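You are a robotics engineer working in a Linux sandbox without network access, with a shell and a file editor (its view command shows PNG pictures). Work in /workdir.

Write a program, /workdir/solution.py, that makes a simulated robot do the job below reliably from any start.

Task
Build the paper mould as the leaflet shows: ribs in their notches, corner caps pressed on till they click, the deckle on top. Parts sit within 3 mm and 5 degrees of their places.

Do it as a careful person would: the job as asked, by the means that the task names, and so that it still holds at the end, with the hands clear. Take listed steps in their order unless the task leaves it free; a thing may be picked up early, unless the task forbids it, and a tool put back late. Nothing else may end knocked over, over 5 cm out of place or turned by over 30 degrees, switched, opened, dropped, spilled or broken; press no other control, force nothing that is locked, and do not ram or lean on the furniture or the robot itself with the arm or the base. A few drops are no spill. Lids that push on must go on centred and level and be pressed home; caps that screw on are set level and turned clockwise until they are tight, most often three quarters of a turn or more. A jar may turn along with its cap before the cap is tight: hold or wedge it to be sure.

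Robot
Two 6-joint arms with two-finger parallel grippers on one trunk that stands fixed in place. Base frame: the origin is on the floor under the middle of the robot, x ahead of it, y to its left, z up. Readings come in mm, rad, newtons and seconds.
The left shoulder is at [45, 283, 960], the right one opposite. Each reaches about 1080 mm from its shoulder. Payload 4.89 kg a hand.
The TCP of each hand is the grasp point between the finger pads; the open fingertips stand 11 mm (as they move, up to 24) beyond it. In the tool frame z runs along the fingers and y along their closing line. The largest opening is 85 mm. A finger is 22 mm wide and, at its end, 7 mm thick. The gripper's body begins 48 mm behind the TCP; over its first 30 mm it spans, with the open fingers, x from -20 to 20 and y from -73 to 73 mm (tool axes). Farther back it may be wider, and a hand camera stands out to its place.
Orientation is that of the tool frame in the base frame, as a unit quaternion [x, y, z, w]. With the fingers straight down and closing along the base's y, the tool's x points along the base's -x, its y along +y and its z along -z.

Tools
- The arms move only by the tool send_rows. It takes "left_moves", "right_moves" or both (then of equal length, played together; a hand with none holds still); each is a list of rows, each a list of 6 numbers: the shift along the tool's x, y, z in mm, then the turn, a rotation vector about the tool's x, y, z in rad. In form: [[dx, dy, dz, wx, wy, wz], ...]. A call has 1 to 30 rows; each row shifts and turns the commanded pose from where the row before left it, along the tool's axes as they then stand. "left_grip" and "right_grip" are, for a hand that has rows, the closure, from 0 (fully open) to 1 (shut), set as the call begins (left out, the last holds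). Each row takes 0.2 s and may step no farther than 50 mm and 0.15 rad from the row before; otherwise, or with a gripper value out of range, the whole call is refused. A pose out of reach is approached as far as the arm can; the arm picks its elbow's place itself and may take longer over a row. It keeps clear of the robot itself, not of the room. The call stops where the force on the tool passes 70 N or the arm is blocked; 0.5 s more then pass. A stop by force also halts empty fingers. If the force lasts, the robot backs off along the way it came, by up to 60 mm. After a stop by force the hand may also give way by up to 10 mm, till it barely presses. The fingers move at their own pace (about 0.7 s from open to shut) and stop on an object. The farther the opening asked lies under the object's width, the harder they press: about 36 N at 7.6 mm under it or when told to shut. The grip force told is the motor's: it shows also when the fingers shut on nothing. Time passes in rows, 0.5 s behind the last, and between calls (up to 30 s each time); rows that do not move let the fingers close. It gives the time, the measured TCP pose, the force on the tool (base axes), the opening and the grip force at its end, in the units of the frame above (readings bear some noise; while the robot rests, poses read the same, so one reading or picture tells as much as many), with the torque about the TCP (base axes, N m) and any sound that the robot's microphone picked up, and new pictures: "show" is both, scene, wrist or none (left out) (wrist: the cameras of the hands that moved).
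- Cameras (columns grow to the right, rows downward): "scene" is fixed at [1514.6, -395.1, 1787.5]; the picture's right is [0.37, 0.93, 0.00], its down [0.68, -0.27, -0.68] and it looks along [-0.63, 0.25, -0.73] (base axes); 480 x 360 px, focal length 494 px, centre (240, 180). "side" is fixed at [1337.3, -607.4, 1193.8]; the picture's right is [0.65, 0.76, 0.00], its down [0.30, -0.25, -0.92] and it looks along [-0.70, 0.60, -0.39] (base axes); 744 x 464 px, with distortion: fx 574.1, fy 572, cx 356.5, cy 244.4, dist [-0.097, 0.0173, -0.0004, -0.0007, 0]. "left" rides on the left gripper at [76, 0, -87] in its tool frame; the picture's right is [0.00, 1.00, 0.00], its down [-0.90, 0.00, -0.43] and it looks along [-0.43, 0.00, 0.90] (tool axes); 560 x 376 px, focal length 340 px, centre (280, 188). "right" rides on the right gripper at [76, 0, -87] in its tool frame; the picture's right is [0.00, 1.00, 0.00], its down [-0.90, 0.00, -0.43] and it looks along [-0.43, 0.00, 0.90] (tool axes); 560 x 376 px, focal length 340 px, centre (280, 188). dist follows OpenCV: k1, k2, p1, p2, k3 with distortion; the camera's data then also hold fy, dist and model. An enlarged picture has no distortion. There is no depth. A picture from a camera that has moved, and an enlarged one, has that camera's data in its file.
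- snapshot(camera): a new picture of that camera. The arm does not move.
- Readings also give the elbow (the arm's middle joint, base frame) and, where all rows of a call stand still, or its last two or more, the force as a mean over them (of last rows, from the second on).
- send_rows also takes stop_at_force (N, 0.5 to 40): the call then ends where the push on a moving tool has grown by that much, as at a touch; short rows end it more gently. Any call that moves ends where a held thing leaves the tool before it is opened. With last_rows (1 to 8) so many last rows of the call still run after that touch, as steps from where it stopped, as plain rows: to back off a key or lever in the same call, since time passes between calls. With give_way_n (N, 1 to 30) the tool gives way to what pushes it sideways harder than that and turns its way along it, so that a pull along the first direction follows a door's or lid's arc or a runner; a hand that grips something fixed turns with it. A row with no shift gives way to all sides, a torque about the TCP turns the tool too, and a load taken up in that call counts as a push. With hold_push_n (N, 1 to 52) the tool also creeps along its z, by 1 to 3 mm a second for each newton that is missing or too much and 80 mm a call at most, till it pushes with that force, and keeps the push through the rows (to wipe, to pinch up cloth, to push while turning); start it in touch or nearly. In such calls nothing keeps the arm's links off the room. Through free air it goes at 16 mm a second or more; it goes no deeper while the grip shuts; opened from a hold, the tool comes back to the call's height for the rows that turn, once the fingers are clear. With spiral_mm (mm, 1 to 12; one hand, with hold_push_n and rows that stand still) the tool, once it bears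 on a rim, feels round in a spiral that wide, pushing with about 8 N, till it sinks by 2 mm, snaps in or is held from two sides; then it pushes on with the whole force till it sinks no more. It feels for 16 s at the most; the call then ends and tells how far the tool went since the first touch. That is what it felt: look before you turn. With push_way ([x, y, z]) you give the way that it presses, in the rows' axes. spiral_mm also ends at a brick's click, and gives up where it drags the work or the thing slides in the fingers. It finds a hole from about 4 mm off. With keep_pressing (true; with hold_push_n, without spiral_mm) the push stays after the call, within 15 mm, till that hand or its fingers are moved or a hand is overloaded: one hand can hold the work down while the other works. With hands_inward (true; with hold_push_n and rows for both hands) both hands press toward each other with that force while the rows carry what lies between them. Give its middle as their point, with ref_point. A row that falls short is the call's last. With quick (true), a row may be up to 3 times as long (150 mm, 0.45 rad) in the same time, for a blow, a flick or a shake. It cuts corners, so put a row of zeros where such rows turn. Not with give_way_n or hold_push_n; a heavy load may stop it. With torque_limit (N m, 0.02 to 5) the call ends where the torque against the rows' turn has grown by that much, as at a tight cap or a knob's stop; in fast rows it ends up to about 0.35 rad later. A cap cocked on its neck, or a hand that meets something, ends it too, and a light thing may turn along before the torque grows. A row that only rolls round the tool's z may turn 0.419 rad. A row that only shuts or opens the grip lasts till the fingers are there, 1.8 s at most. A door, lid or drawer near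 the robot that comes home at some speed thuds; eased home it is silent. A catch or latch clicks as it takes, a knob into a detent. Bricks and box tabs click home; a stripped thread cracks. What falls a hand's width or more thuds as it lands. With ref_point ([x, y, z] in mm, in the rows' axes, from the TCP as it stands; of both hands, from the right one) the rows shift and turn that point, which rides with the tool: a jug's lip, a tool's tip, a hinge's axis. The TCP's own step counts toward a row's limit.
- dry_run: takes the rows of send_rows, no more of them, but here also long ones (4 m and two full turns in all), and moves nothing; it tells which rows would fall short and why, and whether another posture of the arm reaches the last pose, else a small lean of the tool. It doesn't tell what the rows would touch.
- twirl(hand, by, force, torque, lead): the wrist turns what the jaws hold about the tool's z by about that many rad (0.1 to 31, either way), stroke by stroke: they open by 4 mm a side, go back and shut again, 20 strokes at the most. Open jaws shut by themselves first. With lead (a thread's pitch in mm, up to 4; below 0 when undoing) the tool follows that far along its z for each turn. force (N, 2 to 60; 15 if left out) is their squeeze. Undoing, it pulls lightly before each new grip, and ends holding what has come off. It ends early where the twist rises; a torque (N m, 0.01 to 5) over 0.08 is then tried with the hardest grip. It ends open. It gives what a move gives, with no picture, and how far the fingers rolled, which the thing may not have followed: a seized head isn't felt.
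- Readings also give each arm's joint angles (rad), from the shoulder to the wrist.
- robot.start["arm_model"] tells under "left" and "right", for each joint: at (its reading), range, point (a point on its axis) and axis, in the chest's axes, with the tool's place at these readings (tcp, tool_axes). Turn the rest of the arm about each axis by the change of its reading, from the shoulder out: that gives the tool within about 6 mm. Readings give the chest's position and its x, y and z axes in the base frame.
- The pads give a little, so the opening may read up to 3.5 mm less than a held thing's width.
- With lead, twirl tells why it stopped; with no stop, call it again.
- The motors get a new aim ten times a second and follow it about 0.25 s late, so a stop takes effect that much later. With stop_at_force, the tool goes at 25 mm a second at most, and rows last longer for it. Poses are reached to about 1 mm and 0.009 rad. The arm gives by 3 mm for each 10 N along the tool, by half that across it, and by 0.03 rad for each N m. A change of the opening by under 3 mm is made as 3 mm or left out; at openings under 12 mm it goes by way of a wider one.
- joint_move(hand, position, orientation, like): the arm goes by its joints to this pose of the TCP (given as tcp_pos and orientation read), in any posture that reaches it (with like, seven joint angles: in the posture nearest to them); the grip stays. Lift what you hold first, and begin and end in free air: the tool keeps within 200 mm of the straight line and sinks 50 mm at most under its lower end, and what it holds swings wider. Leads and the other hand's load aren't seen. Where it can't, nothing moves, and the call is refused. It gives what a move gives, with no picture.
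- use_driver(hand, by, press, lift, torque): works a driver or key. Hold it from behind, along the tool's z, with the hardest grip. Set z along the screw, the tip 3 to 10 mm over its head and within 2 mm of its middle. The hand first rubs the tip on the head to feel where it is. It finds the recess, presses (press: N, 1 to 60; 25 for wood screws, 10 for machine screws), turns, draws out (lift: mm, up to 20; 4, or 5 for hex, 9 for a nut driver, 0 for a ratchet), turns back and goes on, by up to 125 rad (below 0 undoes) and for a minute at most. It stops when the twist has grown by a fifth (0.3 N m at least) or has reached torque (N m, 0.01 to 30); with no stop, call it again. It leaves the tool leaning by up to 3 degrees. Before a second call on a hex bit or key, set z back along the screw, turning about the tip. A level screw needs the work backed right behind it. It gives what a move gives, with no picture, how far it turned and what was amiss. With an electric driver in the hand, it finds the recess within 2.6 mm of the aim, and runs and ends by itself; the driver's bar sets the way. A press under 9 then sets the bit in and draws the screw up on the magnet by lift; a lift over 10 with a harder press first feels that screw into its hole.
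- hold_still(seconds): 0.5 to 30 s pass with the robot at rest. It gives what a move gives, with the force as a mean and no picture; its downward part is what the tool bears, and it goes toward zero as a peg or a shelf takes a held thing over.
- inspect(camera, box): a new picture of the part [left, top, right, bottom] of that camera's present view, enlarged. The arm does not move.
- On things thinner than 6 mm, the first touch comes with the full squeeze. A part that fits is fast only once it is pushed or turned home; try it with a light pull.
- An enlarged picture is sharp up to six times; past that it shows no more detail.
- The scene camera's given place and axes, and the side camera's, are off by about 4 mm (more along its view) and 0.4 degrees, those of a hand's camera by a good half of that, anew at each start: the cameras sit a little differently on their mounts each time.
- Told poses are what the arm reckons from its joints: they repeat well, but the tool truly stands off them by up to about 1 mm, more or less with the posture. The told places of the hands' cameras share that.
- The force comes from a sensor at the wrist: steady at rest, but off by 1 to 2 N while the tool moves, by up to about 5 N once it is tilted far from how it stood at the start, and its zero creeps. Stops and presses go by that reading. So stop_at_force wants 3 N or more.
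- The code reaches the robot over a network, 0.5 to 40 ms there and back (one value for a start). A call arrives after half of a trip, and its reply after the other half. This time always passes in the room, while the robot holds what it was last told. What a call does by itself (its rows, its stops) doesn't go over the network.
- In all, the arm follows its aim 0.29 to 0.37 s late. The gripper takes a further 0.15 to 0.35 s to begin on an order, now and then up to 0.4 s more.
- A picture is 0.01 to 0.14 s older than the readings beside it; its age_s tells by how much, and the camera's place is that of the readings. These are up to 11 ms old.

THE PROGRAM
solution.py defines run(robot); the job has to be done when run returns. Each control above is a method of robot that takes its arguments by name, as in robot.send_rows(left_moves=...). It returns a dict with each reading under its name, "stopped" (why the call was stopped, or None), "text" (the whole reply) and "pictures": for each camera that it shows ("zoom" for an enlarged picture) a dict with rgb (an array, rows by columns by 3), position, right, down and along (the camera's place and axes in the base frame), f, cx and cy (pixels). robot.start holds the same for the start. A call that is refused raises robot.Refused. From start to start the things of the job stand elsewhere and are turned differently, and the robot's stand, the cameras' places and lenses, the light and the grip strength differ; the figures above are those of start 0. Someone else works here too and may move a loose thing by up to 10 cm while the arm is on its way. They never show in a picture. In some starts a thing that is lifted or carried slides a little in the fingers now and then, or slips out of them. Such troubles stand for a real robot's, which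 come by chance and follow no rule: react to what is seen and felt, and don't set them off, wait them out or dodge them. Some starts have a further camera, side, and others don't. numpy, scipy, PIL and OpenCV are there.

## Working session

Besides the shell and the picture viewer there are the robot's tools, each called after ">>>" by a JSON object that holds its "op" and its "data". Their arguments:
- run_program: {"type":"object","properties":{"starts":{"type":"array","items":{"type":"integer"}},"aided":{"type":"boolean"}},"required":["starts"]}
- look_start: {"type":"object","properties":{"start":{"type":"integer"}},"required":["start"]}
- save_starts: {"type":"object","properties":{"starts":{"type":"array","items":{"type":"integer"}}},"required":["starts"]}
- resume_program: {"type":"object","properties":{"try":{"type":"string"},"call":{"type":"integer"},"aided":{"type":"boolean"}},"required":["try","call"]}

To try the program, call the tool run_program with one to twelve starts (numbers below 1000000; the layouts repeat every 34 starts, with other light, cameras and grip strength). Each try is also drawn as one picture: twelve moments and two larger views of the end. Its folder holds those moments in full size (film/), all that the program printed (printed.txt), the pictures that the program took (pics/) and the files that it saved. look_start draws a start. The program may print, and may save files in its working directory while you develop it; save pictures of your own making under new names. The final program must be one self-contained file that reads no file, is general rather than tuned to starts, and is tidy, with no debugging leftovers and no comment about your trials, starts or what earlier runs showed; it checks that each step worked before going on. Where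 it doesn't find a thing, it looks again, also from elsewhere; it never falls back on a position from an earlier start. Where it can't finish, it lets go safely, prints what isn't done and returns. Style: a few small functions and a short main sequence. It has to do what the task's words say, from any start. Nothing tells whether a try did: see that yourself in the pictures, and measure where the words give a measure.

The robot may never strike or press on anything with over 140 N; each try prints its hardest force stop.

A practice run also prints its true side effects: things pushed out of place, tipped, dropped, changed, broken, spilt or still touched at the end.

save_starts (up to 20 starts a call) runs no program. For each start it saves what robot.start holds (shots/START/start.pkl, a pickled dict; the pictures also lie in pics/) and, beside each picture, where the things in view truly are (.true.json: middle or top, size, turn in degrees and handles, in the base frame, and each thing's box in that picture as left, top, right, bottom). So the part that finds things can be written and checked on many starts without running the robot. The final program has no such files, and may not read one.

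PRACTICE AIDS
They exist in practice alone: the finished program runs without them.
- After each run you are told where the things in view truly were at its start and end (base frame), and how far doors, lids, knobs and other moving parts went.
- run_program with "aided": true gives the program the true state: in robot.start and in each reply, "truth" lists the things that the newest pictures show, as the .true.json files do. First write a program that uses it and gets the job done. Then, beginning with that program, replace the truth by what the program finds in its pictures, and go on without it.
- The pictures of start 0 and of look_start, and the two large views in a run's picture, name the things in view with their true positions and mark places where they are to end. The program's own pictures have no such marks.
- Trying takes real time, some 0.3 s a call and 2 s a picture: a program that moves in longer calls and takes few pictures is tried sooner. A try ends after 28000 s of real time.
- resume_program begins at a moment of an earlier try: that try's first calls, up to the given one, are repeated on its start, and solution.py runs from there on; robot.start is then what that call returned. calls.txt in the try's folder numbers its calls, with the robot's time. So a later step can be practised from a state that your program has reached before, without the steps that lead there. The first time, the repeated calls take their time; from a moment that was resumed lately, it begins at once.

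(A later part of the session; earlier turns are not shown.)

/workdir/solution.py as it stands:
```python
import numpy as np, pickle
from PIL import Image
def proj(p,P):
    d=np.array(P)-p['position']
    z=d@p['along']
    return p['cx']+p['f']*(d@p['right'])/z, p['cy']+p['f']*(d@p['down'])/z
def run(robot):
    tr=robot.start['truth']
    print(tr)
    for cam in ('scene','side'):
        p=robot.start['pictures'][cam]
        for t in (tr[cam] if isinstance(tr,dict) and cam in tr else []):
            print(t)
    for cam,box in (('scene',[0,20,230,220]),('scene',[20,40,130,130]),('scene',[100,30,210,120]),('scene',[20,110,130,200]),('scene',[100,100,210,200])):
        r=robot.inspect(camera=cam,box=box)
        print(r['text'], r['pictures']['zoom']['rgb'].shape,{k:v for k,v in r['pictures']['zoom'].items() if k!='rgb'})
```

>>> {"op": "run_program", "data": {"starts": [4], "aided": true}}

```text
start 4: the program ran to its end; ended at 0 s after 5 calls; force stops 0; side effects: none; picture: runs/003_start4/film.png
truly, at the start (base frame, mm): labelled side rail middle [689.0, 56.0, 759.0], turned -136.0 degrees; plain side rail middle [694.0, -254.0, 757.0], turned 1.0 degrees; end rail middle [704.0, -77.0, 753.0], turned -94.0 degrees; end rail middle [626.0, -163.0, 751.0], turned 89.0 degrees; mould rib middle [865.0, -192.0, 747.0], turned 12.0 degrees; mould rib middle [915.0, -192.0, 747.0], turned 5.0 degrees; mould rib middle [949.0, -186.0, 747.0], turned -1.0 degrees; mould rib middle [1053.0, -173.0, 747.0], turned -8.0 degrees; wire screen middle [420.0, 56.0, 757.0], turned 3.0 degrees; deckle frame middle [941.0, 47.0, 746.0], turned -1.0 degrees; corner cap middle [535.0, -89.0, 748.0], turned 52.0 degrees; corner cap middle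 [355.0, -229.0, 748.0], turned 109.0 degrees; corner cap middle [475.0, -169.0, 748.0], turned -23.0 degrees; corner cap middle [475.0, -137.0, 748.0], turned 53.0 degrees; mould leaflet middle [681.0, 273.0, 873.0], turned 0.0 degrees
truly, at the end (base frame, mm): labelled side rail middle [689.0, 56.0, 759.0], turned -136.0 degrees; plain side rail middle [694.0, -254.0, 757.0], turned 1.0 degrees; end rail middle [704.0, -77.0, 753.0], turned -94.0 degrees; end rail middle [626.0, -163.0, 751.0], turned 89.0 degrees; mould rib middle [865.0, -192.0, 747.0], turned 12.0 degrees; mould rib middle [915.0, -192.0, 747.0], turned 5.0 degrees; mould rib middle [949.0, -186.0, 747.0], turned -1.0 degrees; mould rib middle [1053.0, -173.0, 747.0], turned -8.0 degrees; wire screen middle [420.0, 56.0, 757.0], turned 3.0 degrees; deckle frame middle [941.0, 47.0, 746.0], turned -1.0 degrees; corner cap middle [535.0, -89.0, 748.0], turned 52.0 degrees; corner cap middle [355.0, -229.0, 748.0], turned 109.0 degrees; corner cap middle [475.0, -169.0, 748.0], turned -23.0 degrees; corner cap middle [475.0, -137.0, 748.0], turned 53.0 degrees; mould leaflet middle [681.0, 273.0, 873.0], turned 0.0 degrees
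lt': 0, 'foot_top_z': [740.0, 754.0]}, {'name': 'wire screen', 'centre': [420.0, 56.0, 757.0], 'size': [210.0, 160.0, 2.0], 'yaw': 3.0, 'tilt': 0, 'foot_top_z': [756.0, 758.0]}, {'name': 'deckle frame', 'centre': [941.0, 47.0, 746.0], 'size': [210.0, 160.0, 13.0], 'yaw': -1.0, 'tilt': 0, 'foot_top_z': [740.0, 753.0]}, {'name': 'corner cap', 'centre': [535.0, -89.0, 748.0], 'size': [13.0, 13.0, 16.0], 'yaw': 52.0, 'tilt': 0, 'foot_top_z': [740.0, 755.0]}, {'name': 'corner cap', 'centre': [355.0, -229.0, 748.0], 'size': [13.0, 13.0, 16.0], 'yaw': 109.0, 'tilt': 0, 'foot_top_z': [740.0, 755.0]}, {'name': 'corner cap', 'centre': [475.0, -169.0, 748.0], 'size': [13.0, 13.0, 16.0], 'yaw': -23.0, 'tilt': 0, 'foot_top_z': [740.0, 755.0]}, {'name': 'corner cap', 'centre': [475.0, -137.0, 748.0], 'size': [13.0, 13.0, 16.0], 'yaw': 53.0, 'tilt': 0, 'foot_top_z': [740.0, 755.0]}, {'name': 'mould leaflet', 'centre': [681.0, 273.0, 873.0], 'size': [420.0, 193.0, 265.0], 'yaw': 0.0, 'tilt': 0, 'foot_top_z': [740.0, 1005.0]}]
1.80 times; it has an f, cx and cy of its own (360, 480, 3) {'position': array([  36.4, -680.8, 1213. ]), 'right': array([ 0.6306, -0.7761,  0.    ]), 'down': array([-0.3162, -0.257 , -0.9132]), 'along': array([ 0.7088,  0.5759, -0.4075]), 'f': 786.5, 'cx': 432.0, 'cy': 288.0, 'age_s': 0.045}
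4.00 times; it has an f, cx and cy of its own (360, 480, 3) {'position': array([  36.4, -680.8, 1213. ]), 'right': array([ 0.6306, -0.7761,  0.    ]), 'down': array([-0.3162, -0.257 , -0.9132]), 'along': array([ 0.7088,  0.5759, -0.4075]), 'f': 1747.7, 'cx': 900.0, 'cy': 560.0, 'age_s': 0.042}
4.00 times; it has an f, cx and cy of its own (360, 480, 3) {'position': array([  36.4, -680.8, 1213. ]), 'right': array([ 0.6306, -0.7761,  0.    ]), 'down': array([-0.3162, -0.257 , -0.9132]), 'along': array([ 0.7088,  0.5759, -0.4075]), 'f': 1747.7, 'cx': 580.0, 'cy': 600.0, 'age_s': 0.026}
4.00 times; it has an f, cx and cy of its own (360, 480, 3) {'position': array([  36.4, -680.8, 1213. ]), 'right': array([ 0.6306, -0.7761,  0.    ]), 'down': array([-0.3162, -0.257 , -0.9132]), 'along': array([ 0.7088,  0.5759, -0.4075]), 'f': 1747.7, 'cx': 900.0, 'cy': 280.0, 'age_s': 0.022}
3.60 times; it has an f, cx and cy of its own (360, 480, 3) {'position': array([  36.4, -680.8, 1213. ]), 'right': array([ 0.6306, -0.7761,  0.    ]), 'down': array([-0.3162, -0.257 , -0.9132]), 'along': array([ 0.7088,  0.5759, -0.4075]), 'f': 1572.9, 'cx': 546.0, 'cy': 288.0, 'age_s': 0.029}
```

>>> {"op": "look_start", "data": {"start": 4}}

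```text
t: 0.0
left_tcp_pos: [517.4, 214.9, 1072.5]
left_orientation: [0.0, 1.0, 0.0, 0.0]
left_wrist_force: [0.0, 0.0, 0.0]
left_wrist_torque: [0.0, 0.0, 0.0]
left_finger_gap: 85.3
left_gripper_force: 0.0
left_joint angles: [0.15, -0.007, 0.0, 1.758, 1.752, 1.571, 0.15]
left_elbow: [56.0, 413.0, 1385.0]
right_tcp_pos: [659.1, -278.2, 1000.9]
right_orientation: [0.0, 1.0, 0.0, 0.0]
right_wrist_force: [0.0, 0.0, 0.0]
right_wrist_torque: [0.0, 0.0, 0.0]
right_finger_gap: 85.3
right_gripper_force: 0.0
right_joint angles: [0.012, 0.307, 0.0, 1.58, 1.888, 1.571, 0.012]
right_elbow: [188.1, -411.2, 1365.0]
chest position: [0.0, 0.1, 960.0]
chest axes: [[1.0, 0.0, 0.0], [0.0, 1.0, 0.0], [0.0, 0.0, 1.0]]
pictures: runs/004_start4/pics/000_scene.png, runs/004_start4/pics/000_right.png, runs/004_start4/pics/000_left.png, runs/004_start4/pics/000_side.png
```

```bash
cd /workdir; ls -R runs/003_start4; cat runs/003_start4/calls.txt; python3 -c "
from PIL import Image
import glob
fs=sorted(glob.glob('runs/003_start4/pics/*zoom*.png'))
print(fs)
ims=[Image.open(f) for f in fs[1:5]]
W=Image.new('RGB',(960*2,720*2))
for i,m in enumerate(ims): W.paste(m.resize((960,720),Image.LANCZOS),(960*(i%2),720*(i//2)))
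W.save('tmp/a.png')
"
```

```text
runs/003_start4:
calls.txt
film
film.png
pics
printed.txt
solution.py

runs/003_start4/film:
00_0s.png
01_0s.png
02_0s.png
03_0s.png
04_0s.png
05_0s.png
06_0s.png
07_0s.png
08_0s.png
09_0s.png
10_0s.png
11_0s.png

runs/003_start4/pics:
000_left.json
000_left.png
000_right.json
000_right.png
000_scene.json
000_scene.png
000_side.json
000_side.png
001_zoom.json
001_zoom.png
002_zoom.json
002_zoom.png
003_zoom.json
003_zoom.png
004_zoom.json
004_zoom.png
005_zoom.json
005_zoom.png
1 0.1 s inspect
2 0.1 s inspect
3 0.1 s inspect
4 0.2 s inspect
5 0.2 s inspect
['runs/003_start4/pics/001_zoom.png', 'runs/003_start4/pics/002_zoom.png', 'runs/003_start4/pics/003_zoom.png', 'runs/003_start4/pics/004_zoom.png', 'runs/003_start4/pics/005_zoom.png']
```

View /workdir/tmp/a.png

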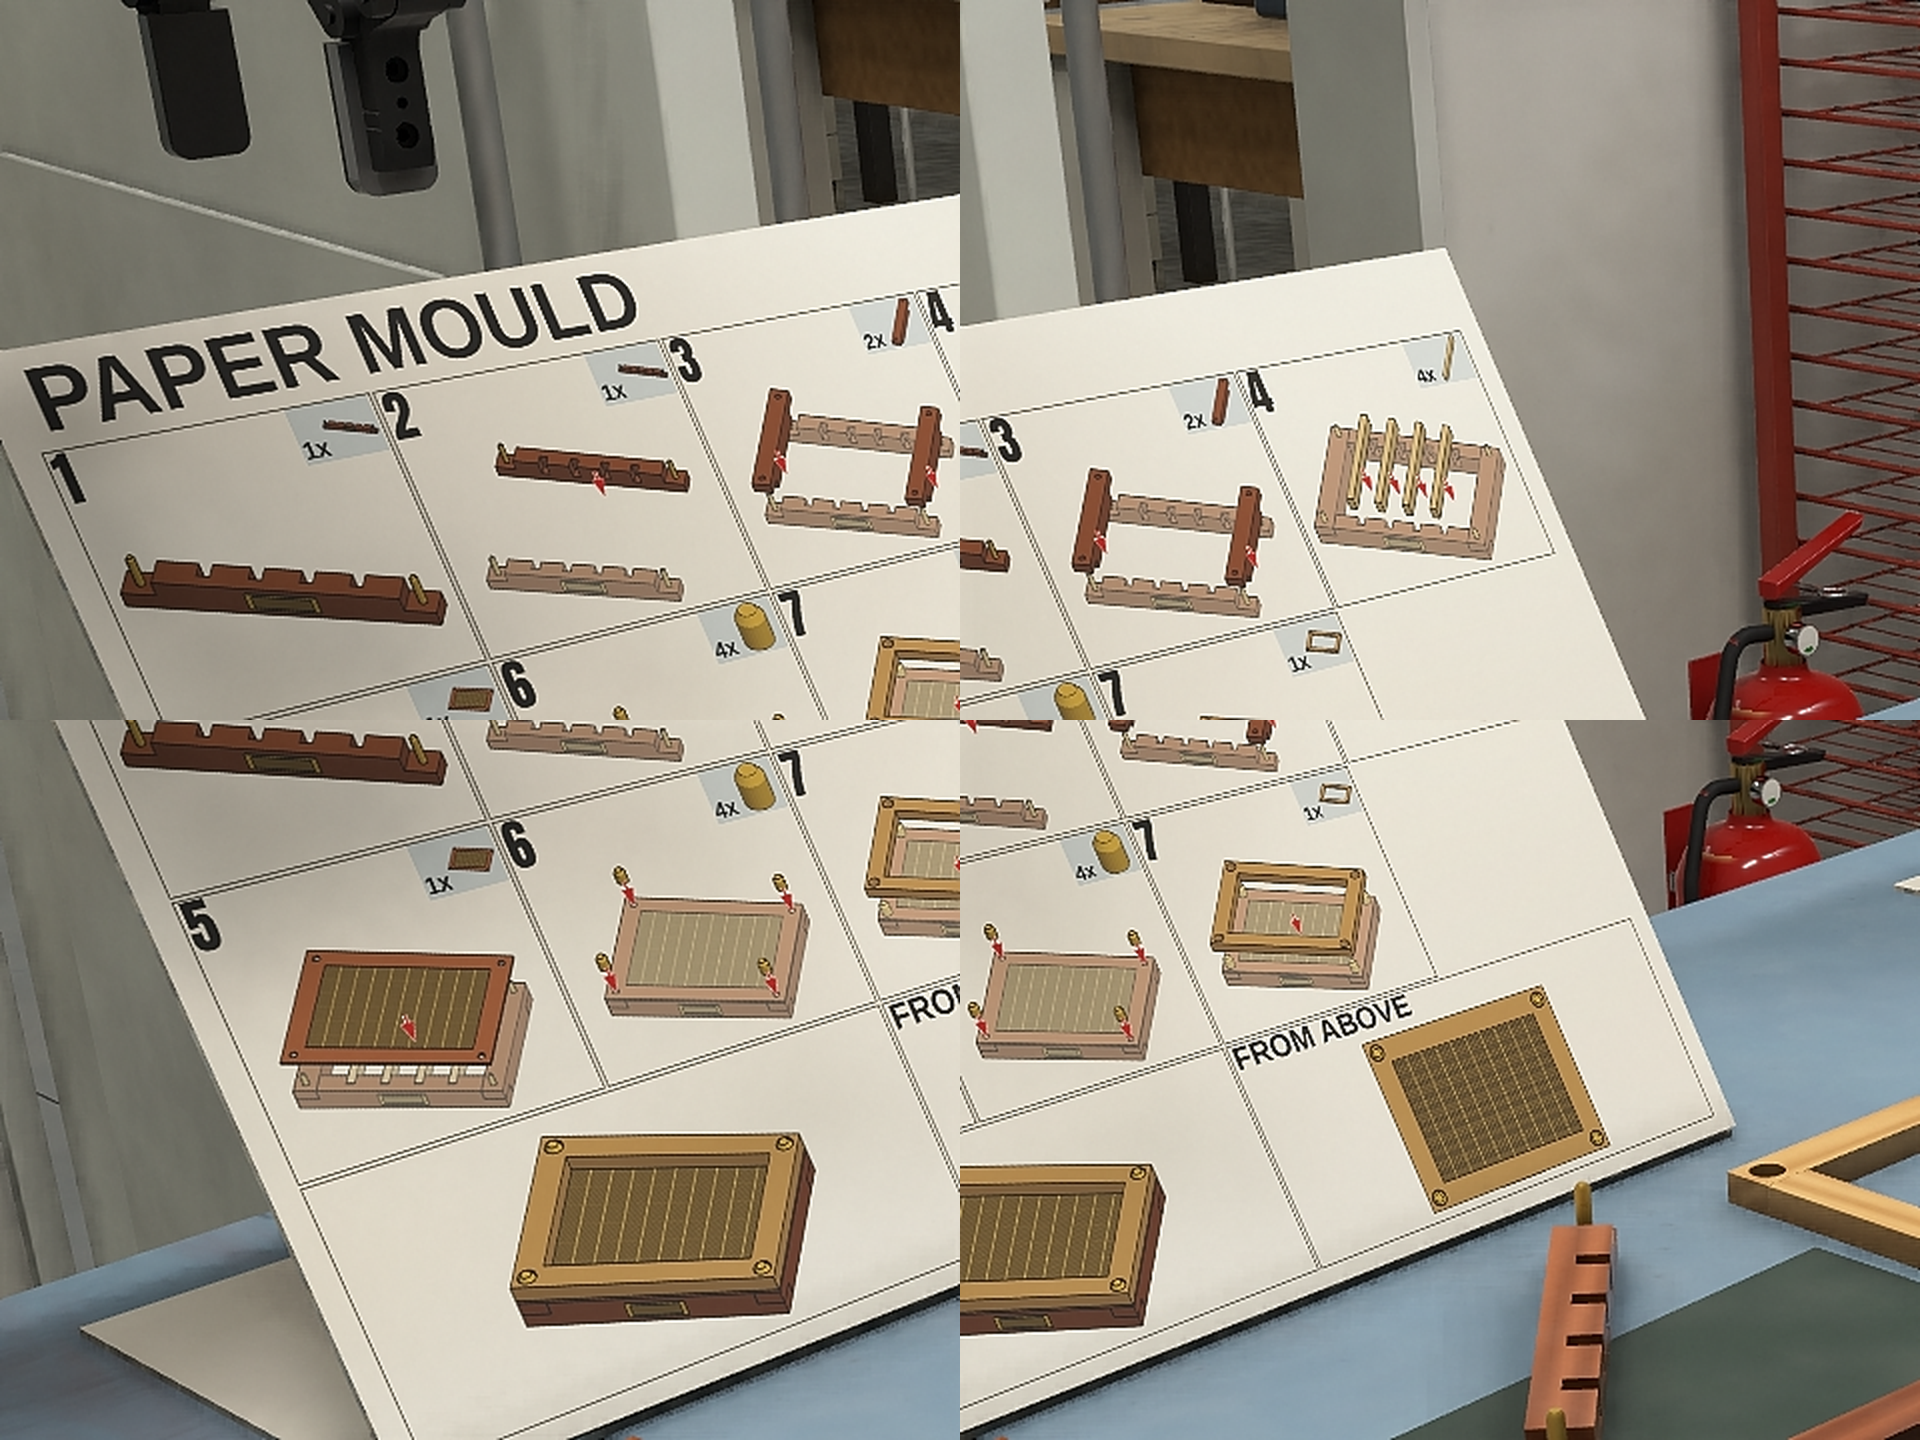

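View /workdir/runs/004_start4/pics/000_side.png

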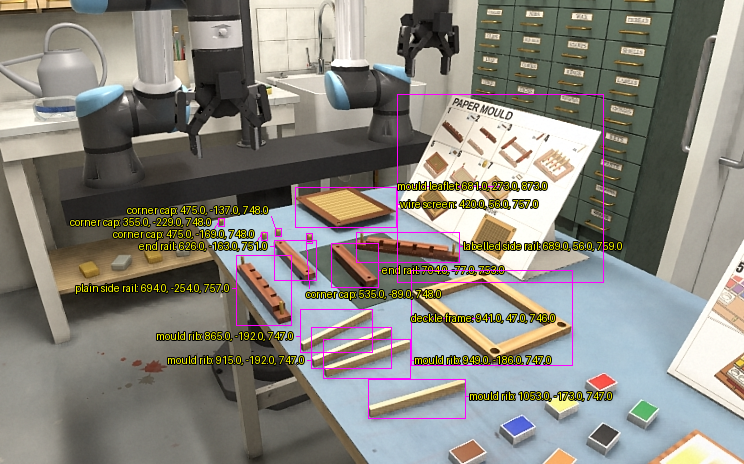

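```bash
cd /workdir; mkdir -p dev; cat > dev/base.py <<'EOF'
import numpy as np, pickle, cv2
from scipy.spatial.transform import Rotation as Rot
np.set_printoptions(precision=2,suppress=True,linewidth=160)
def Rz(a): return Rot.from_rotvec([0,0,a]).as_matrix()
def Ry(a): return Rot.from_rotvec([0,a,0]).as_matrix()
def Rx(a): return Rot.from_rotvec([a,0,0]).as_matrix()
DOWN=np.diag([-1.,1.,-1.])
def down(yaw=0,pitch=0): return Rz(yaw)@DOWN@Ry(pitch)
class B:
    def __init__(s,robot):
        s.robot=robot; s.r=robot.start; s.log=[]
    def pose(s,h):
        return np.array(s.r[h+'_tcp_pos'],float),Rot.from_quat(s.r[h+'_orientation']).as_matrix()
    def rows(s,p0,R0,p1,R1,step=40,turn=0.13,n=None):
        rv=Rot.from_matrix(R0.T@R1).as_rotvec()
        n=n or int(max(1,np.ceil(np.linalg.norm(p1-p0)/step),np.ceil(np.linalg.norm(rv)/turn)))
        out=[]
        for i in range(n):
            R=R0@Rot.from_rotvec(rv*i/n).as_matrix()
            out.append([float(v) for v in np.r_[R.T@(p1-p0)/n,rv/n]])
        return out
    def go(s,h,p=None,R=None,grip=None,step=40,**kw):
        p0,R0=s.pose(h)
        p=p0 if p is None else np.array(p,float); R=R0 if R is None else R
        rows=s.rows(p0,R0,p,R,step)
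        for i in range(0,len(rows),30):
            a={h+'_moves':rows[i:i+30]}
            if grip is not None: a[h+'_grip']=grip
            s.r=s.robot.send_rows(**a,**kw)
            if s.r['stopped']: print('stopped',s.r['stopped']); break
        return s.r
    def shot(s,cam,tag='',box=None):
        r=s.robot.snapshot(camera=cam) if box is None else s.robot.inspect(camera=cam,box=[int(b) for b in box])
        p=list(r['pictures'].values())[0]
        s.log.append(dict(tag=tag,cam=cam,pic=p,left=s.pose('left'),right=s.pose('right'),truth=r.get('truth')))
        return p
    def save(s,name='log.pkl'): pickle.dump(s.log,open(name,'wb'))
def proj(p,P):
    d=np.array(P,float)-p['position']
    z=d@p['along']
    return np.stack([p['cx']+p['f']*(d@p['right'])/z, p['cy']+p['f']*(d@p['down'])/z],-1)
CAM_P=np.array([76.,0,-87]); CAM_A=np.array([-0.43,0,0.9028]); CAM_TILT=0.4443
def view_pose(target,dist,yaw,pitch):
    R=down(yaw,pitch)
    c=np.array(target,float)-dist*(R@CAM_A)
    return c-R@CAM_P,R
EOF
cat > dev/p1.py <<'EOF'
def run(robot):
    b=B(robot); T=robot.start['truth']
    def get(n): return [t for t in T if t['name']==n]
    def look(h,t,dist,yaw,pitch,tag,zs=()):
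        p,R=view_pose(t,dist,yaw,pitch)
        p0,_=b.pose(h)
        b.go(h,[p[0],p[1],max(p[2],900)],R); b.go(h,p,R)
        print(tag,p,b.pose(h)[0],b.r['stopped'],b.r[h+'_joint angles'])
        pic=b.shot(h,tag)
        for P,w in zs:
            u,v=proj(pic,P); b.shot(h,tag+'z',[u-w,v-w*0.67,u+w,v+w*0.67])
        b.go(h,[p[0],p[1],max(p[2],900)],R)
    L=np.array(get('labelled side rail')[0]['centre'])
    look('right',L,220,np.pi/2*0.999,CAM_TILT,'side_top',[(L+[-75,0,0],70),(L+[75,0,0],70)])
    look('right',L,220,np.pi/2*0.999,-0.4,'side_obl',[(L+[-75,0,0],70),(L+[0,0,0],70)])
    E=np.array(get('end rail')[0]['centre'])
    look('right',E,220,0,CAM_TILT,'end_top',[(E+[0,-55,0],70)])
    look('right',E,220,0,-0.5,'end_obl',[(E+[0,-55,0],70)])
    C=np.array(get('corner cap')[1]['centre'])
    look('right',C,180,0,CAM_TILT,'cap_top',[(C,46)])
    look('right',C,180,0,-0.4,'cap_obl',[(C,46)])
    Rb=np.array(get('mould rib')[2]['centre'])
    look('right',Rb,200,0,-0.4,'rib_obl',[(Rb+[-15,-50,0],60)])
    D=np.array(get('deckle frame')[0]['centre'])
    look('right',D,260,0,CAM_TILT,'deckle',[(D+[-85,-60,0],60)])
    S=np.array(get('wire screen')[0]['centre'])
    look('right',S,260,0,CAM_TILT,'screen',[(S+[-85,-60,0],60)])
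    for cam in ('side',):
        pic=b.shot(cam); 
    b.go('right',[450,-350,950],down())
    pic=b.shot('side'); u,v=proj(pic,S); b.shot('side','z',[u-70,v-45,u+70,v+45])
    look('right',S+[0,0,-8],480,np.pi/2*0.999,-0.85,'screen_low',[(S+[0,0,-8],90)])
    b.save()
EOF
cat dev/base.py dev/p1.py > solution.py
```

```text
(no output)
```

>>> {"op": "run_program", "data": {"starts": [0], "aided": true}}

```text
start 0: the program ran to its end; ended at 54 s after 56 calls; force stops 0; side effects: none; picture: runs/005_start0/film.png
truly, at the start (base frame, mm): labelled side rail middle [650.0, -49.0, 759.0], turned 0.0 degrees; plain side rail middle [685.0, -174.0, 757.0], turned -178.0 degrees; end rail middle [490.0, -113.0, 751.0], turned 15.0 degrees; end rail middle [426.0, -101.0, 751.0], turned 0.0 degrees; mould rib middle [637.0, -121.0, 747.0], turned 85.0 degrees; mould rib middle [745.0, 102.0, 749.0], turned -162.0 degrees; mould rib middle [883.0, -118.0, 747.0], turned -14.0 degrees; mould rib middle [968.0, -133.0, 747.0], turned -154.0 degrees; wire screen middle [350.0, 85.0, 757.0], turned -5.0 degrees; deckle frame middle [912.0, 69.0, 746.0], turned -1.0 degrees; corner cap middle [343.0, -36.0, 748.0], turned 53.0 degrees; corner cap middle [656.0, -4.0, 750.0], turned -149.0 degrees; corner cap middle [383.0, -116.0, 748.0], turned -163.0 degrees; corner cap middle [621.0, 67.0, 750.0], turned -63.0 degrees; mould leaflet middle [694.0, 328.0, 873.0], turned 8.0 degrees
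truly, at the end (base frame, mm): labelled side rail middle [650.0, -49.0, 759.0], turned 0.0 degrees; plain side rail middle [685.0, -174.0, 757.0], turned -178.0 degrees; end rail middle [490.0, -113.0, 751.0], turned 15.0 degrees; end rail middle [426.0, -101.0, 751.0], turned 0.0 degrees; mould rib middle [637.0, -121.0, 747.0], turned 85.0 degrees; mould rib middle [745.0, 102.0, 749.0], turned -162.0 degrees; mould rib middle [883.0, -118.0, 747.0], turned -14.0 degrees; mould rib middle [968.0, -133.0, 747.0], turned -154.0 degrees; wire screen middle [350.0, 85.0, 757.0], turned -5.0 degrees; deckle frame middle [912.0, 69.0, 746.0], turned -1.0 degrees; corner cap middle [343.0, -36.0, 748.0], turned 53.0 degrees; corner cap middle [656.0, -4.0, 750.0], turned -149.0 degrees; corner cap middle [383.0, -116.0, 748.0], turned -163.0 degrees; corner cap middle [621.0, 67.0, 750.0], turned -63.0 degrees; mould leaflet middle [694.0, 328.0, 873.0], turned 8.0 degrees; wire rest middle [350.0, 85.0, 748.0], turned -5.0 degrees
side_top [650.05 -17.82 867.77] [650.3 -18.  867.6] None [0.534, 0.798, 0.0, 1.157, 1.723, 1.948, -0.995]
side_obl [ 649.9  -109.6   854.56] [ 649.9 -109.5  854.3] None [0.138, 0.532, 0.0, 1.744, 2.335, 1.18, -1.421]
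end_top [ 521.18 -113.    859.77] [ 520.8 -113.1  859.6] None [0.286, 0.508, 0.0, 1.632, 1.714, 1.445, 0.264]
end_obl [ 420.17 -113.    840.03] [ 420.2 -113.1  839.4] None [0.552, 0.286, 0.0, 2.442, 3.164, 1.829, 0.501]
cap_top [687.19  -4.   818.78] [687.4  -3.9 819.3] None [0.356, 1.018, 0.0, 0.824, 1.421, 1.419, 0.328]
cap_obl [625.31  -4.   819.  ] [625.4  -3.9 818.7] None [0.51, 0.653, 0.0, 1.752, 2.752, 1.766, 0.476]
rib_obl [ 837.36 -118.    829.28] [ 836.9 -117.8  829.6] None [0.237, 0.855, 0.0, 1.326, 2.576, 1.669, 0.222]
deckle [943.17  69.   894.77] [885.2 -33.2 899.8] None [0.291, 1.314, 0.0, 0.073, 1.408, 1.571, 0.288]
screen [381.17  85.   905.77] [381.6  84.7 906.3] None [0.665, 0.494, 0.0, 1.538, 1.674, 1.3, 0.616]
screen_low [ 349.46 -261.26  879.61] [ 349.5 -261.2  879.2] None [-0.559, -0.237, 0.0, 2.613, 1.833, 0.881, -2.325]
```

```bash
cd /workdir; cat > dev/mont.py <<'EOF'
import sys,pickle
from PIL import Image,ImageDraw
import numpy as np
def mont(ims,out='tmp/a.png',cols=3,scale=1.0,labels=None):
    ims=[Image.fromarray(m) if isinstance(m,np.ndarray) else m for m in ims]
    w=int(max(m.width for m in ims)*scale); h=int(max(m.height for m in ims)*scale)
    W=Image.new('RGB',(w*cols,h*((len(ims)+cols-1)//cols)))
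    for i,m in enumerate(ims):
        m=m.convert('RGB')
        if scale!=1: m=m.resize((int(m.width*scale),int(m.height*scale)),Image.LANCZOS)
        if labels: ImageDraw.Draw(m).text((3,3),str(labels[i]),fill=(255,255,0))
        W.paste(m,(w*(i%cols),h*(i//cols)))
    W.save(out)
if __name__=='__main__':
    L=pickle.load(open(sys.argv[1],'rb')); idx=eval(sys.argv[2]) if len(sys.argv)>2 else range(len(L))
    idx=[i for i in idx if i<len(L)]
    mont([L[i]['pic']['rgb'] for i in idx],cols=int(sys.argv[3]) if len(sys.argv)>3 else 3,scale=float(sys.argv[4]) if len(sys.argv)>4 else 1,labels=[f"{i} {L[i]['tag']}" for i in idx])
    print(len(L))
EOF
python3 dev/mont.py runs/005_start0/log.pkl "range(12)"; cp tmp/a.png tmp/b.png;  python3 dev/mont.py runs/005_start0/log.pkl "[12,13,14,15,17,18,19,22,24]"
```

```text
25
25
```

View /workdir/tmp/b.png

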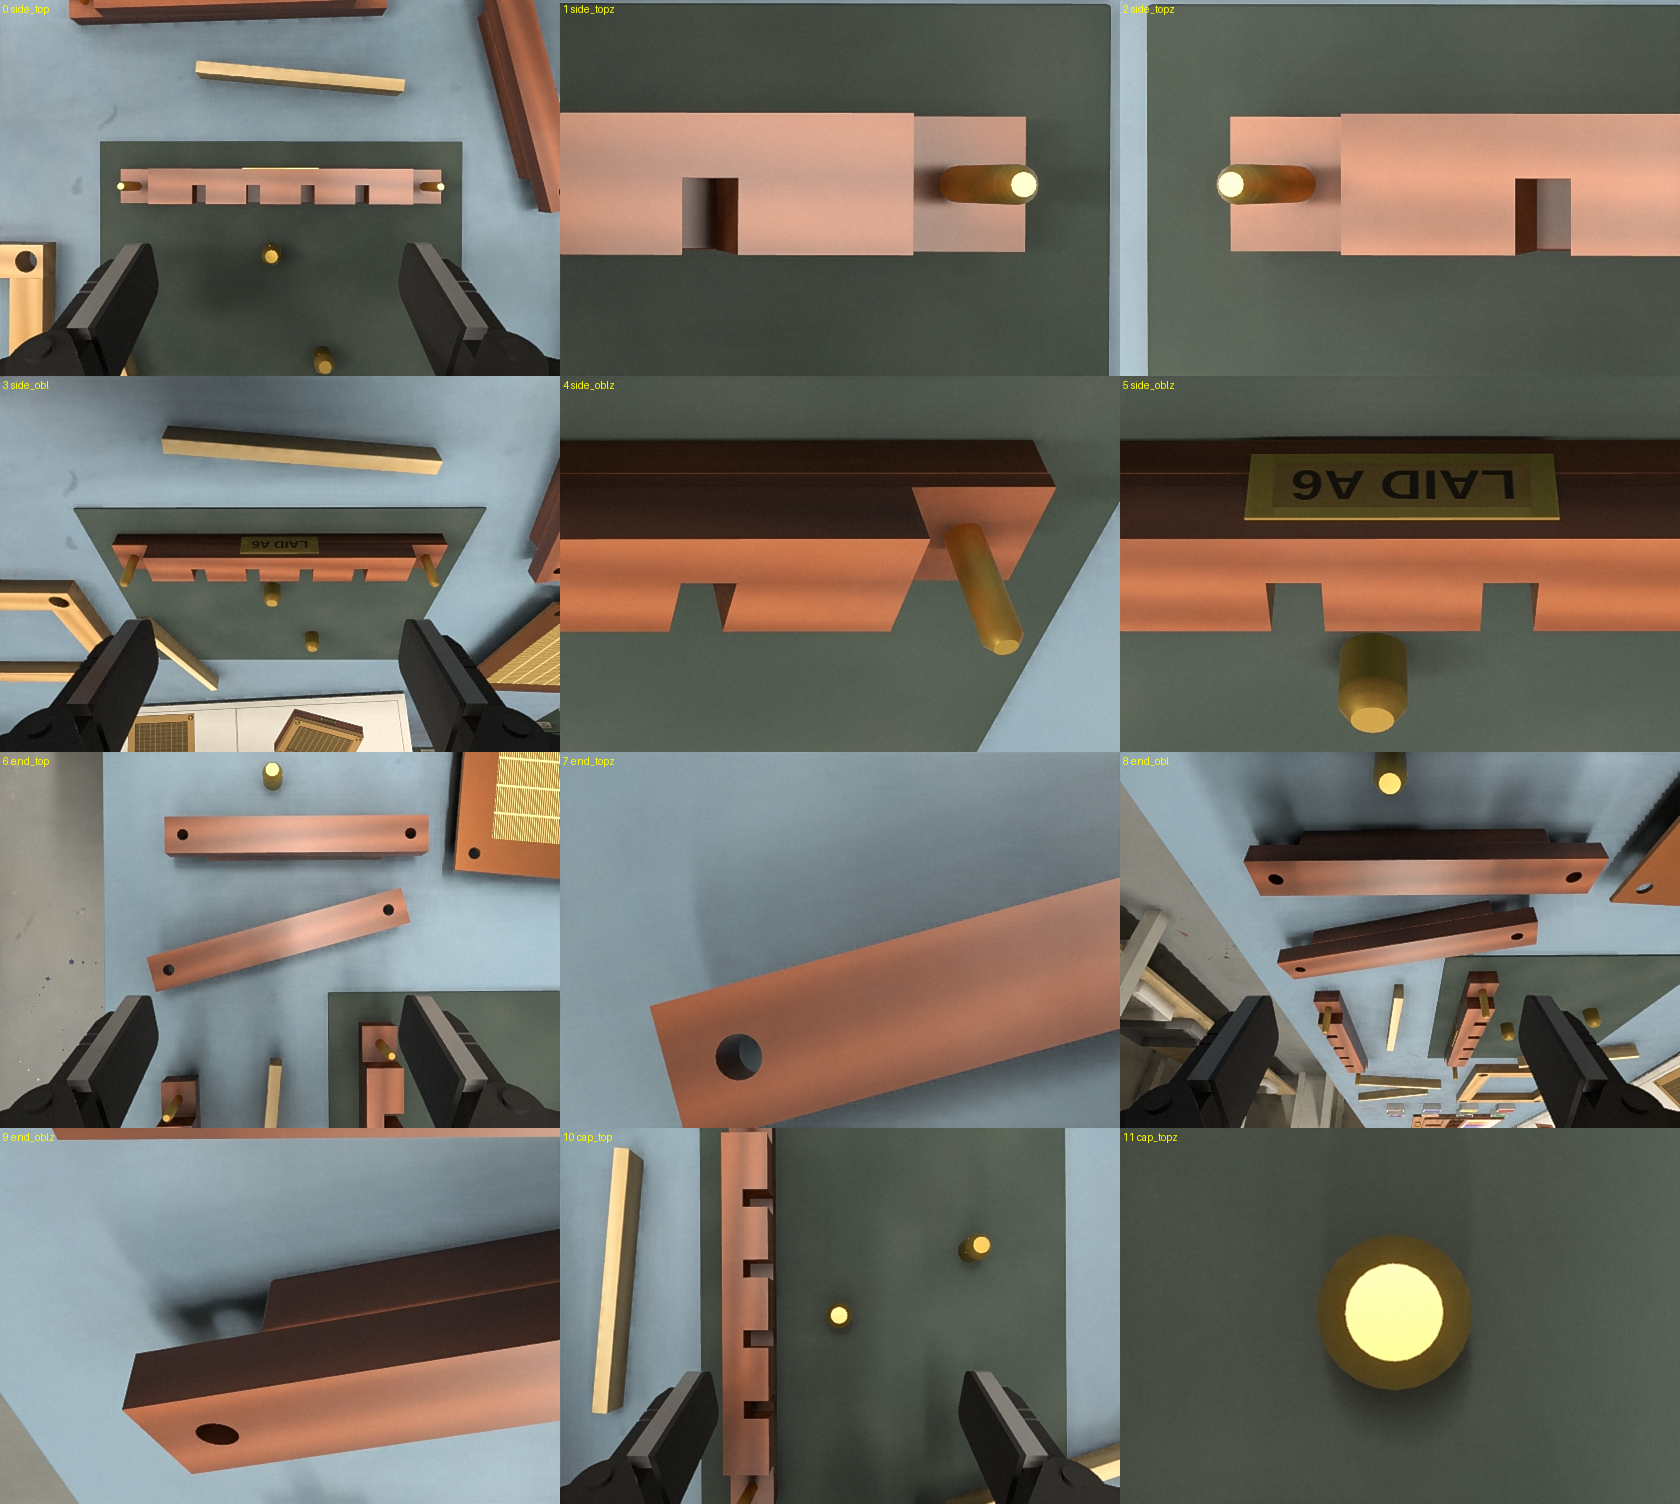

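View /workdir/tmp/a.png

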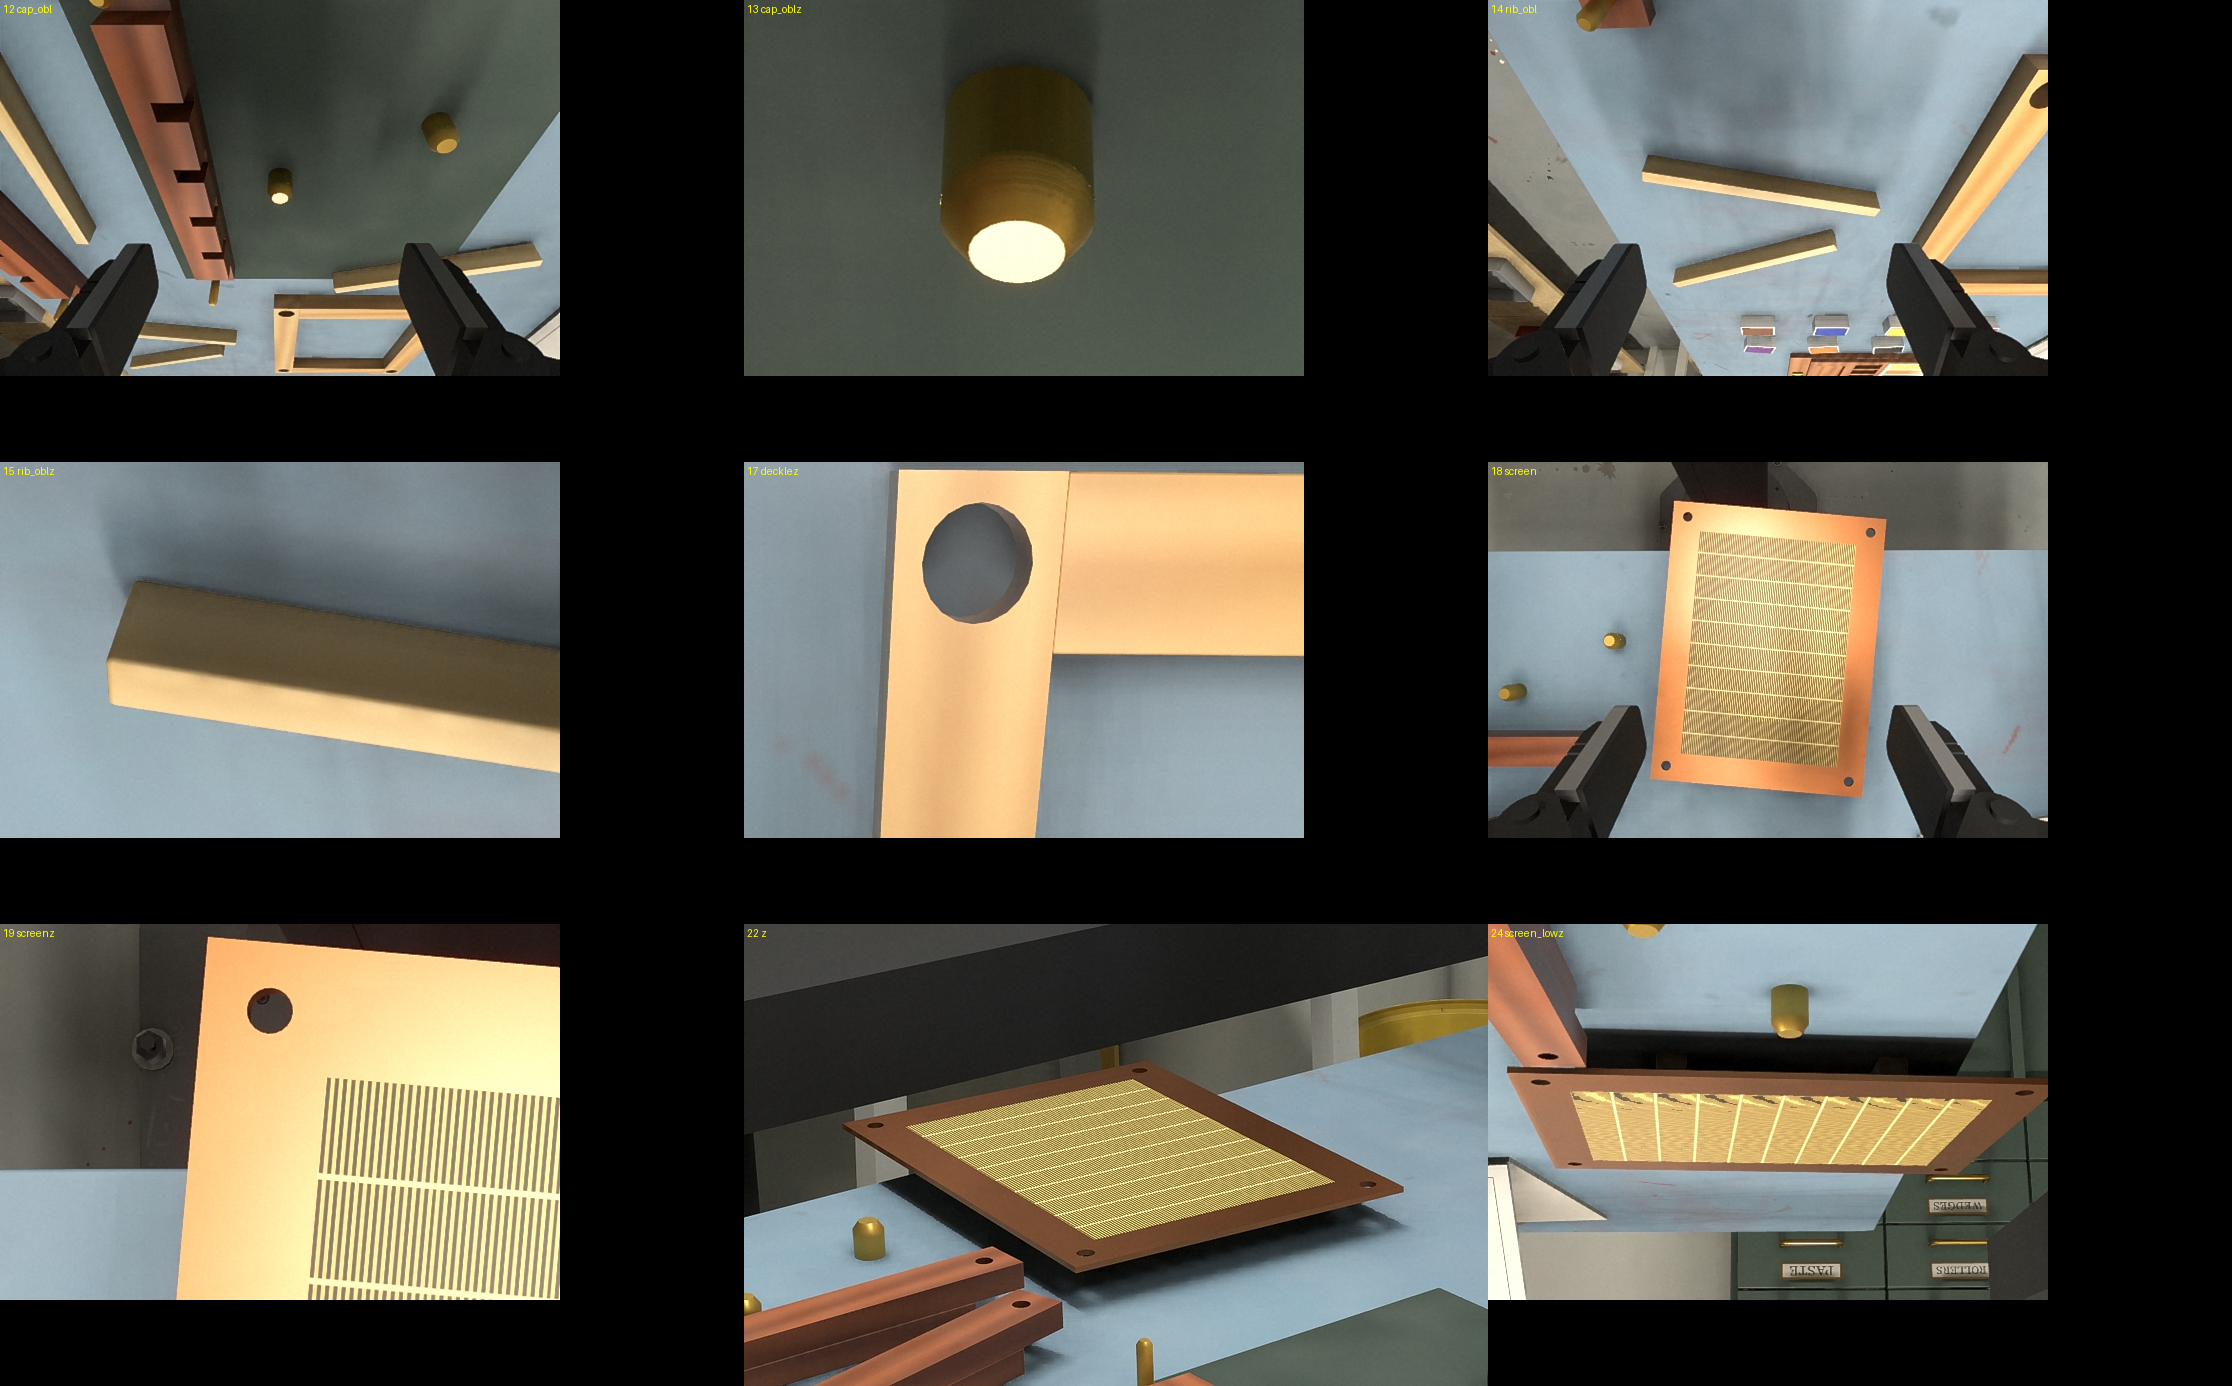

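```bash
cd /workdir; cat >> dev/base.py <<'EOF'
def go2(b,pl,Rl,pr,Rr,n=None,**kw):
    a=b.pose('left'); c=b.pose('right')
    n=n or max(len(b.rows(*a,np.array(pl,float),Rl)),len(b.rows(*c,np.array(pr,float),Rr)))
    L=b.rows(*a,np.array(pl,float),Rl,n=n); R=b.rows(*c,np.array(pr,float),Rr,n=n)
    for i in range(0,n,30):
        b.r=b.robot.send_rows(left_moves=L[i:i+30],right_moves=R[i:i+30],**kw)
    return b.r
def show(b,tag):
    r=b.r
    print(tag,'t',r['t'],'L',r['left_tcp_pos'],r['left_wrist_force'],'R',r['right_tcp_pos'],r['right_wrist_force'],r['stopped'])
EOF
cat > dev/p2.py <<'EOF'
def run(robot):
    b=B(robot); T=robot.start['truth']
    S=[t for t in T if t['name']=='wire screen'][0]
    c=np.array(S['centre']); a=np.radians(S['yaw']); ey=Rz(a)[:,1]
    Rl=down(a-np.pi/2); Rr=down(a+np.pi/2)
    z=np.array([0,0,1.])
    go2(b,c+ey*100+z*200,Rl,c-ey*100+z*200,Rr); show(b,'above'); print(b.r['text'])
    go2(b,c+ey*97+z*40,Rl,c-ey*97+z*40,Rr); show(b,'above')
    go2(b,c+ey*97+z*5,Rl,c-ey*97+z*5,Rr); show(b,'down')
    b.shot('left');b.shot('right');b.shot('side')
    for k in range(14):
        b.r=robot.send_rows(left_moves=[[-.7,0,0,0,0,0],[0]*6,[0]*6],right_moves=[[-.7,0,0,0,0,0],[0]*6,[0]*6]); show(b,'in')
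        if b.r['left_wrist_force'][1]>6 and b.r['right_wrist_force'][1]<-6: break
    b.shot('left');b.shot('right')
    b.r=robot.send_rows(left_moves=[[0,0,-4,0,0,0]]*10,right_moves=[[0,0,-4,0,0,0]]*10); show(b,'up')
    b.shot('left');b.shot('right');p=b.shot('side'); u,v=proj(p,c+40*z); b.shot('side','z',[u-90,v-70,u+90,v+42])
    print([t for t in b.log[-1]['truth'] if 'wire' in t['name']])
    d=np.array([15,-3.,0])
    for k in range(4):
        b.r=robot.send_rows(left_moves=[list(Rl.T@d)+[0,0,0]]*5,right_moves=[list(Rr.T@d)+[0,0,0]]*5); show(b,'carry')
    b.shot('left');b.shot('right');b.shot('side')
    print([t for t in b.log[-1]['truth'] if 'wire' in t['name']])
    b.r=robot.send_rows(left_moves=[list(-Rl.T@d)+[0,0,0]]*20,right_moves=[list(-Rr.T@d)+[0,0,0]]*20); show(b,'back')
    b.r=robot.send_rows(left_moves=[[0,0,3.9,0,0,0]]*10,right_moves=[[0,0,3.9,0,0,0]]*10); show(b,'down')
    b.r=robot.send_rows(left_moves=[[2,0,0,0,0,0]]*4,right_moves=[[2,0,0,0,0,0]]*4); show(b,'out')
    b.r=robot.send_rows(left_moves=[[0,0,-30,0,0,0]]*5,right_moves=[[0,0,-30,0,0,0]]*5); show(b,'up')
    b.go('left',[350,450,1100],down())
    # finger length
    b.go('right',[560,-190,850],down()); 
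    for g in (1,0.9,0.74,0.6,0.4,0):
        b.go('right',[545,-100,790],down(np.pi/2),grip=g)
        b.r=robot.send_rows(right_moves=[[0]*6]*4)
        b.r=robot.send_rows(right_moves=[[0,0,1.5,0,0,0]]*30,stop_at_force=4)
        b.r=robot.hold_still(seconds=0.5)
        print(g,b.r['right_finger_gap'],b.r['right_tcp_pos'],b.r['right_wrist_force'])
        b.shot('right','tip')
    print(b.r['text'])
    b.go('right',[545,-100,850])
    for k in range(8):
        b.r=robot.send_rows(right_moves=[[0.2,0,0,0,0,0.001],[0]*6]); p=b.shot('right'); print(b.r['right_tcp_pos'],p['position'],p['right']*1000)
    for k in range(8):
        b.r=robot.send_rows(right_moves=[[-0.2,0,0,0,0,-0.001],[0]*6]); p=b.shot('right'); print(b.r['right_tcp_pos'],p['position'],p['right']*1000)
    b.save()
EOF
cat dev/base.py dev/p2.py > solution.py
```

```text
(no output)
```

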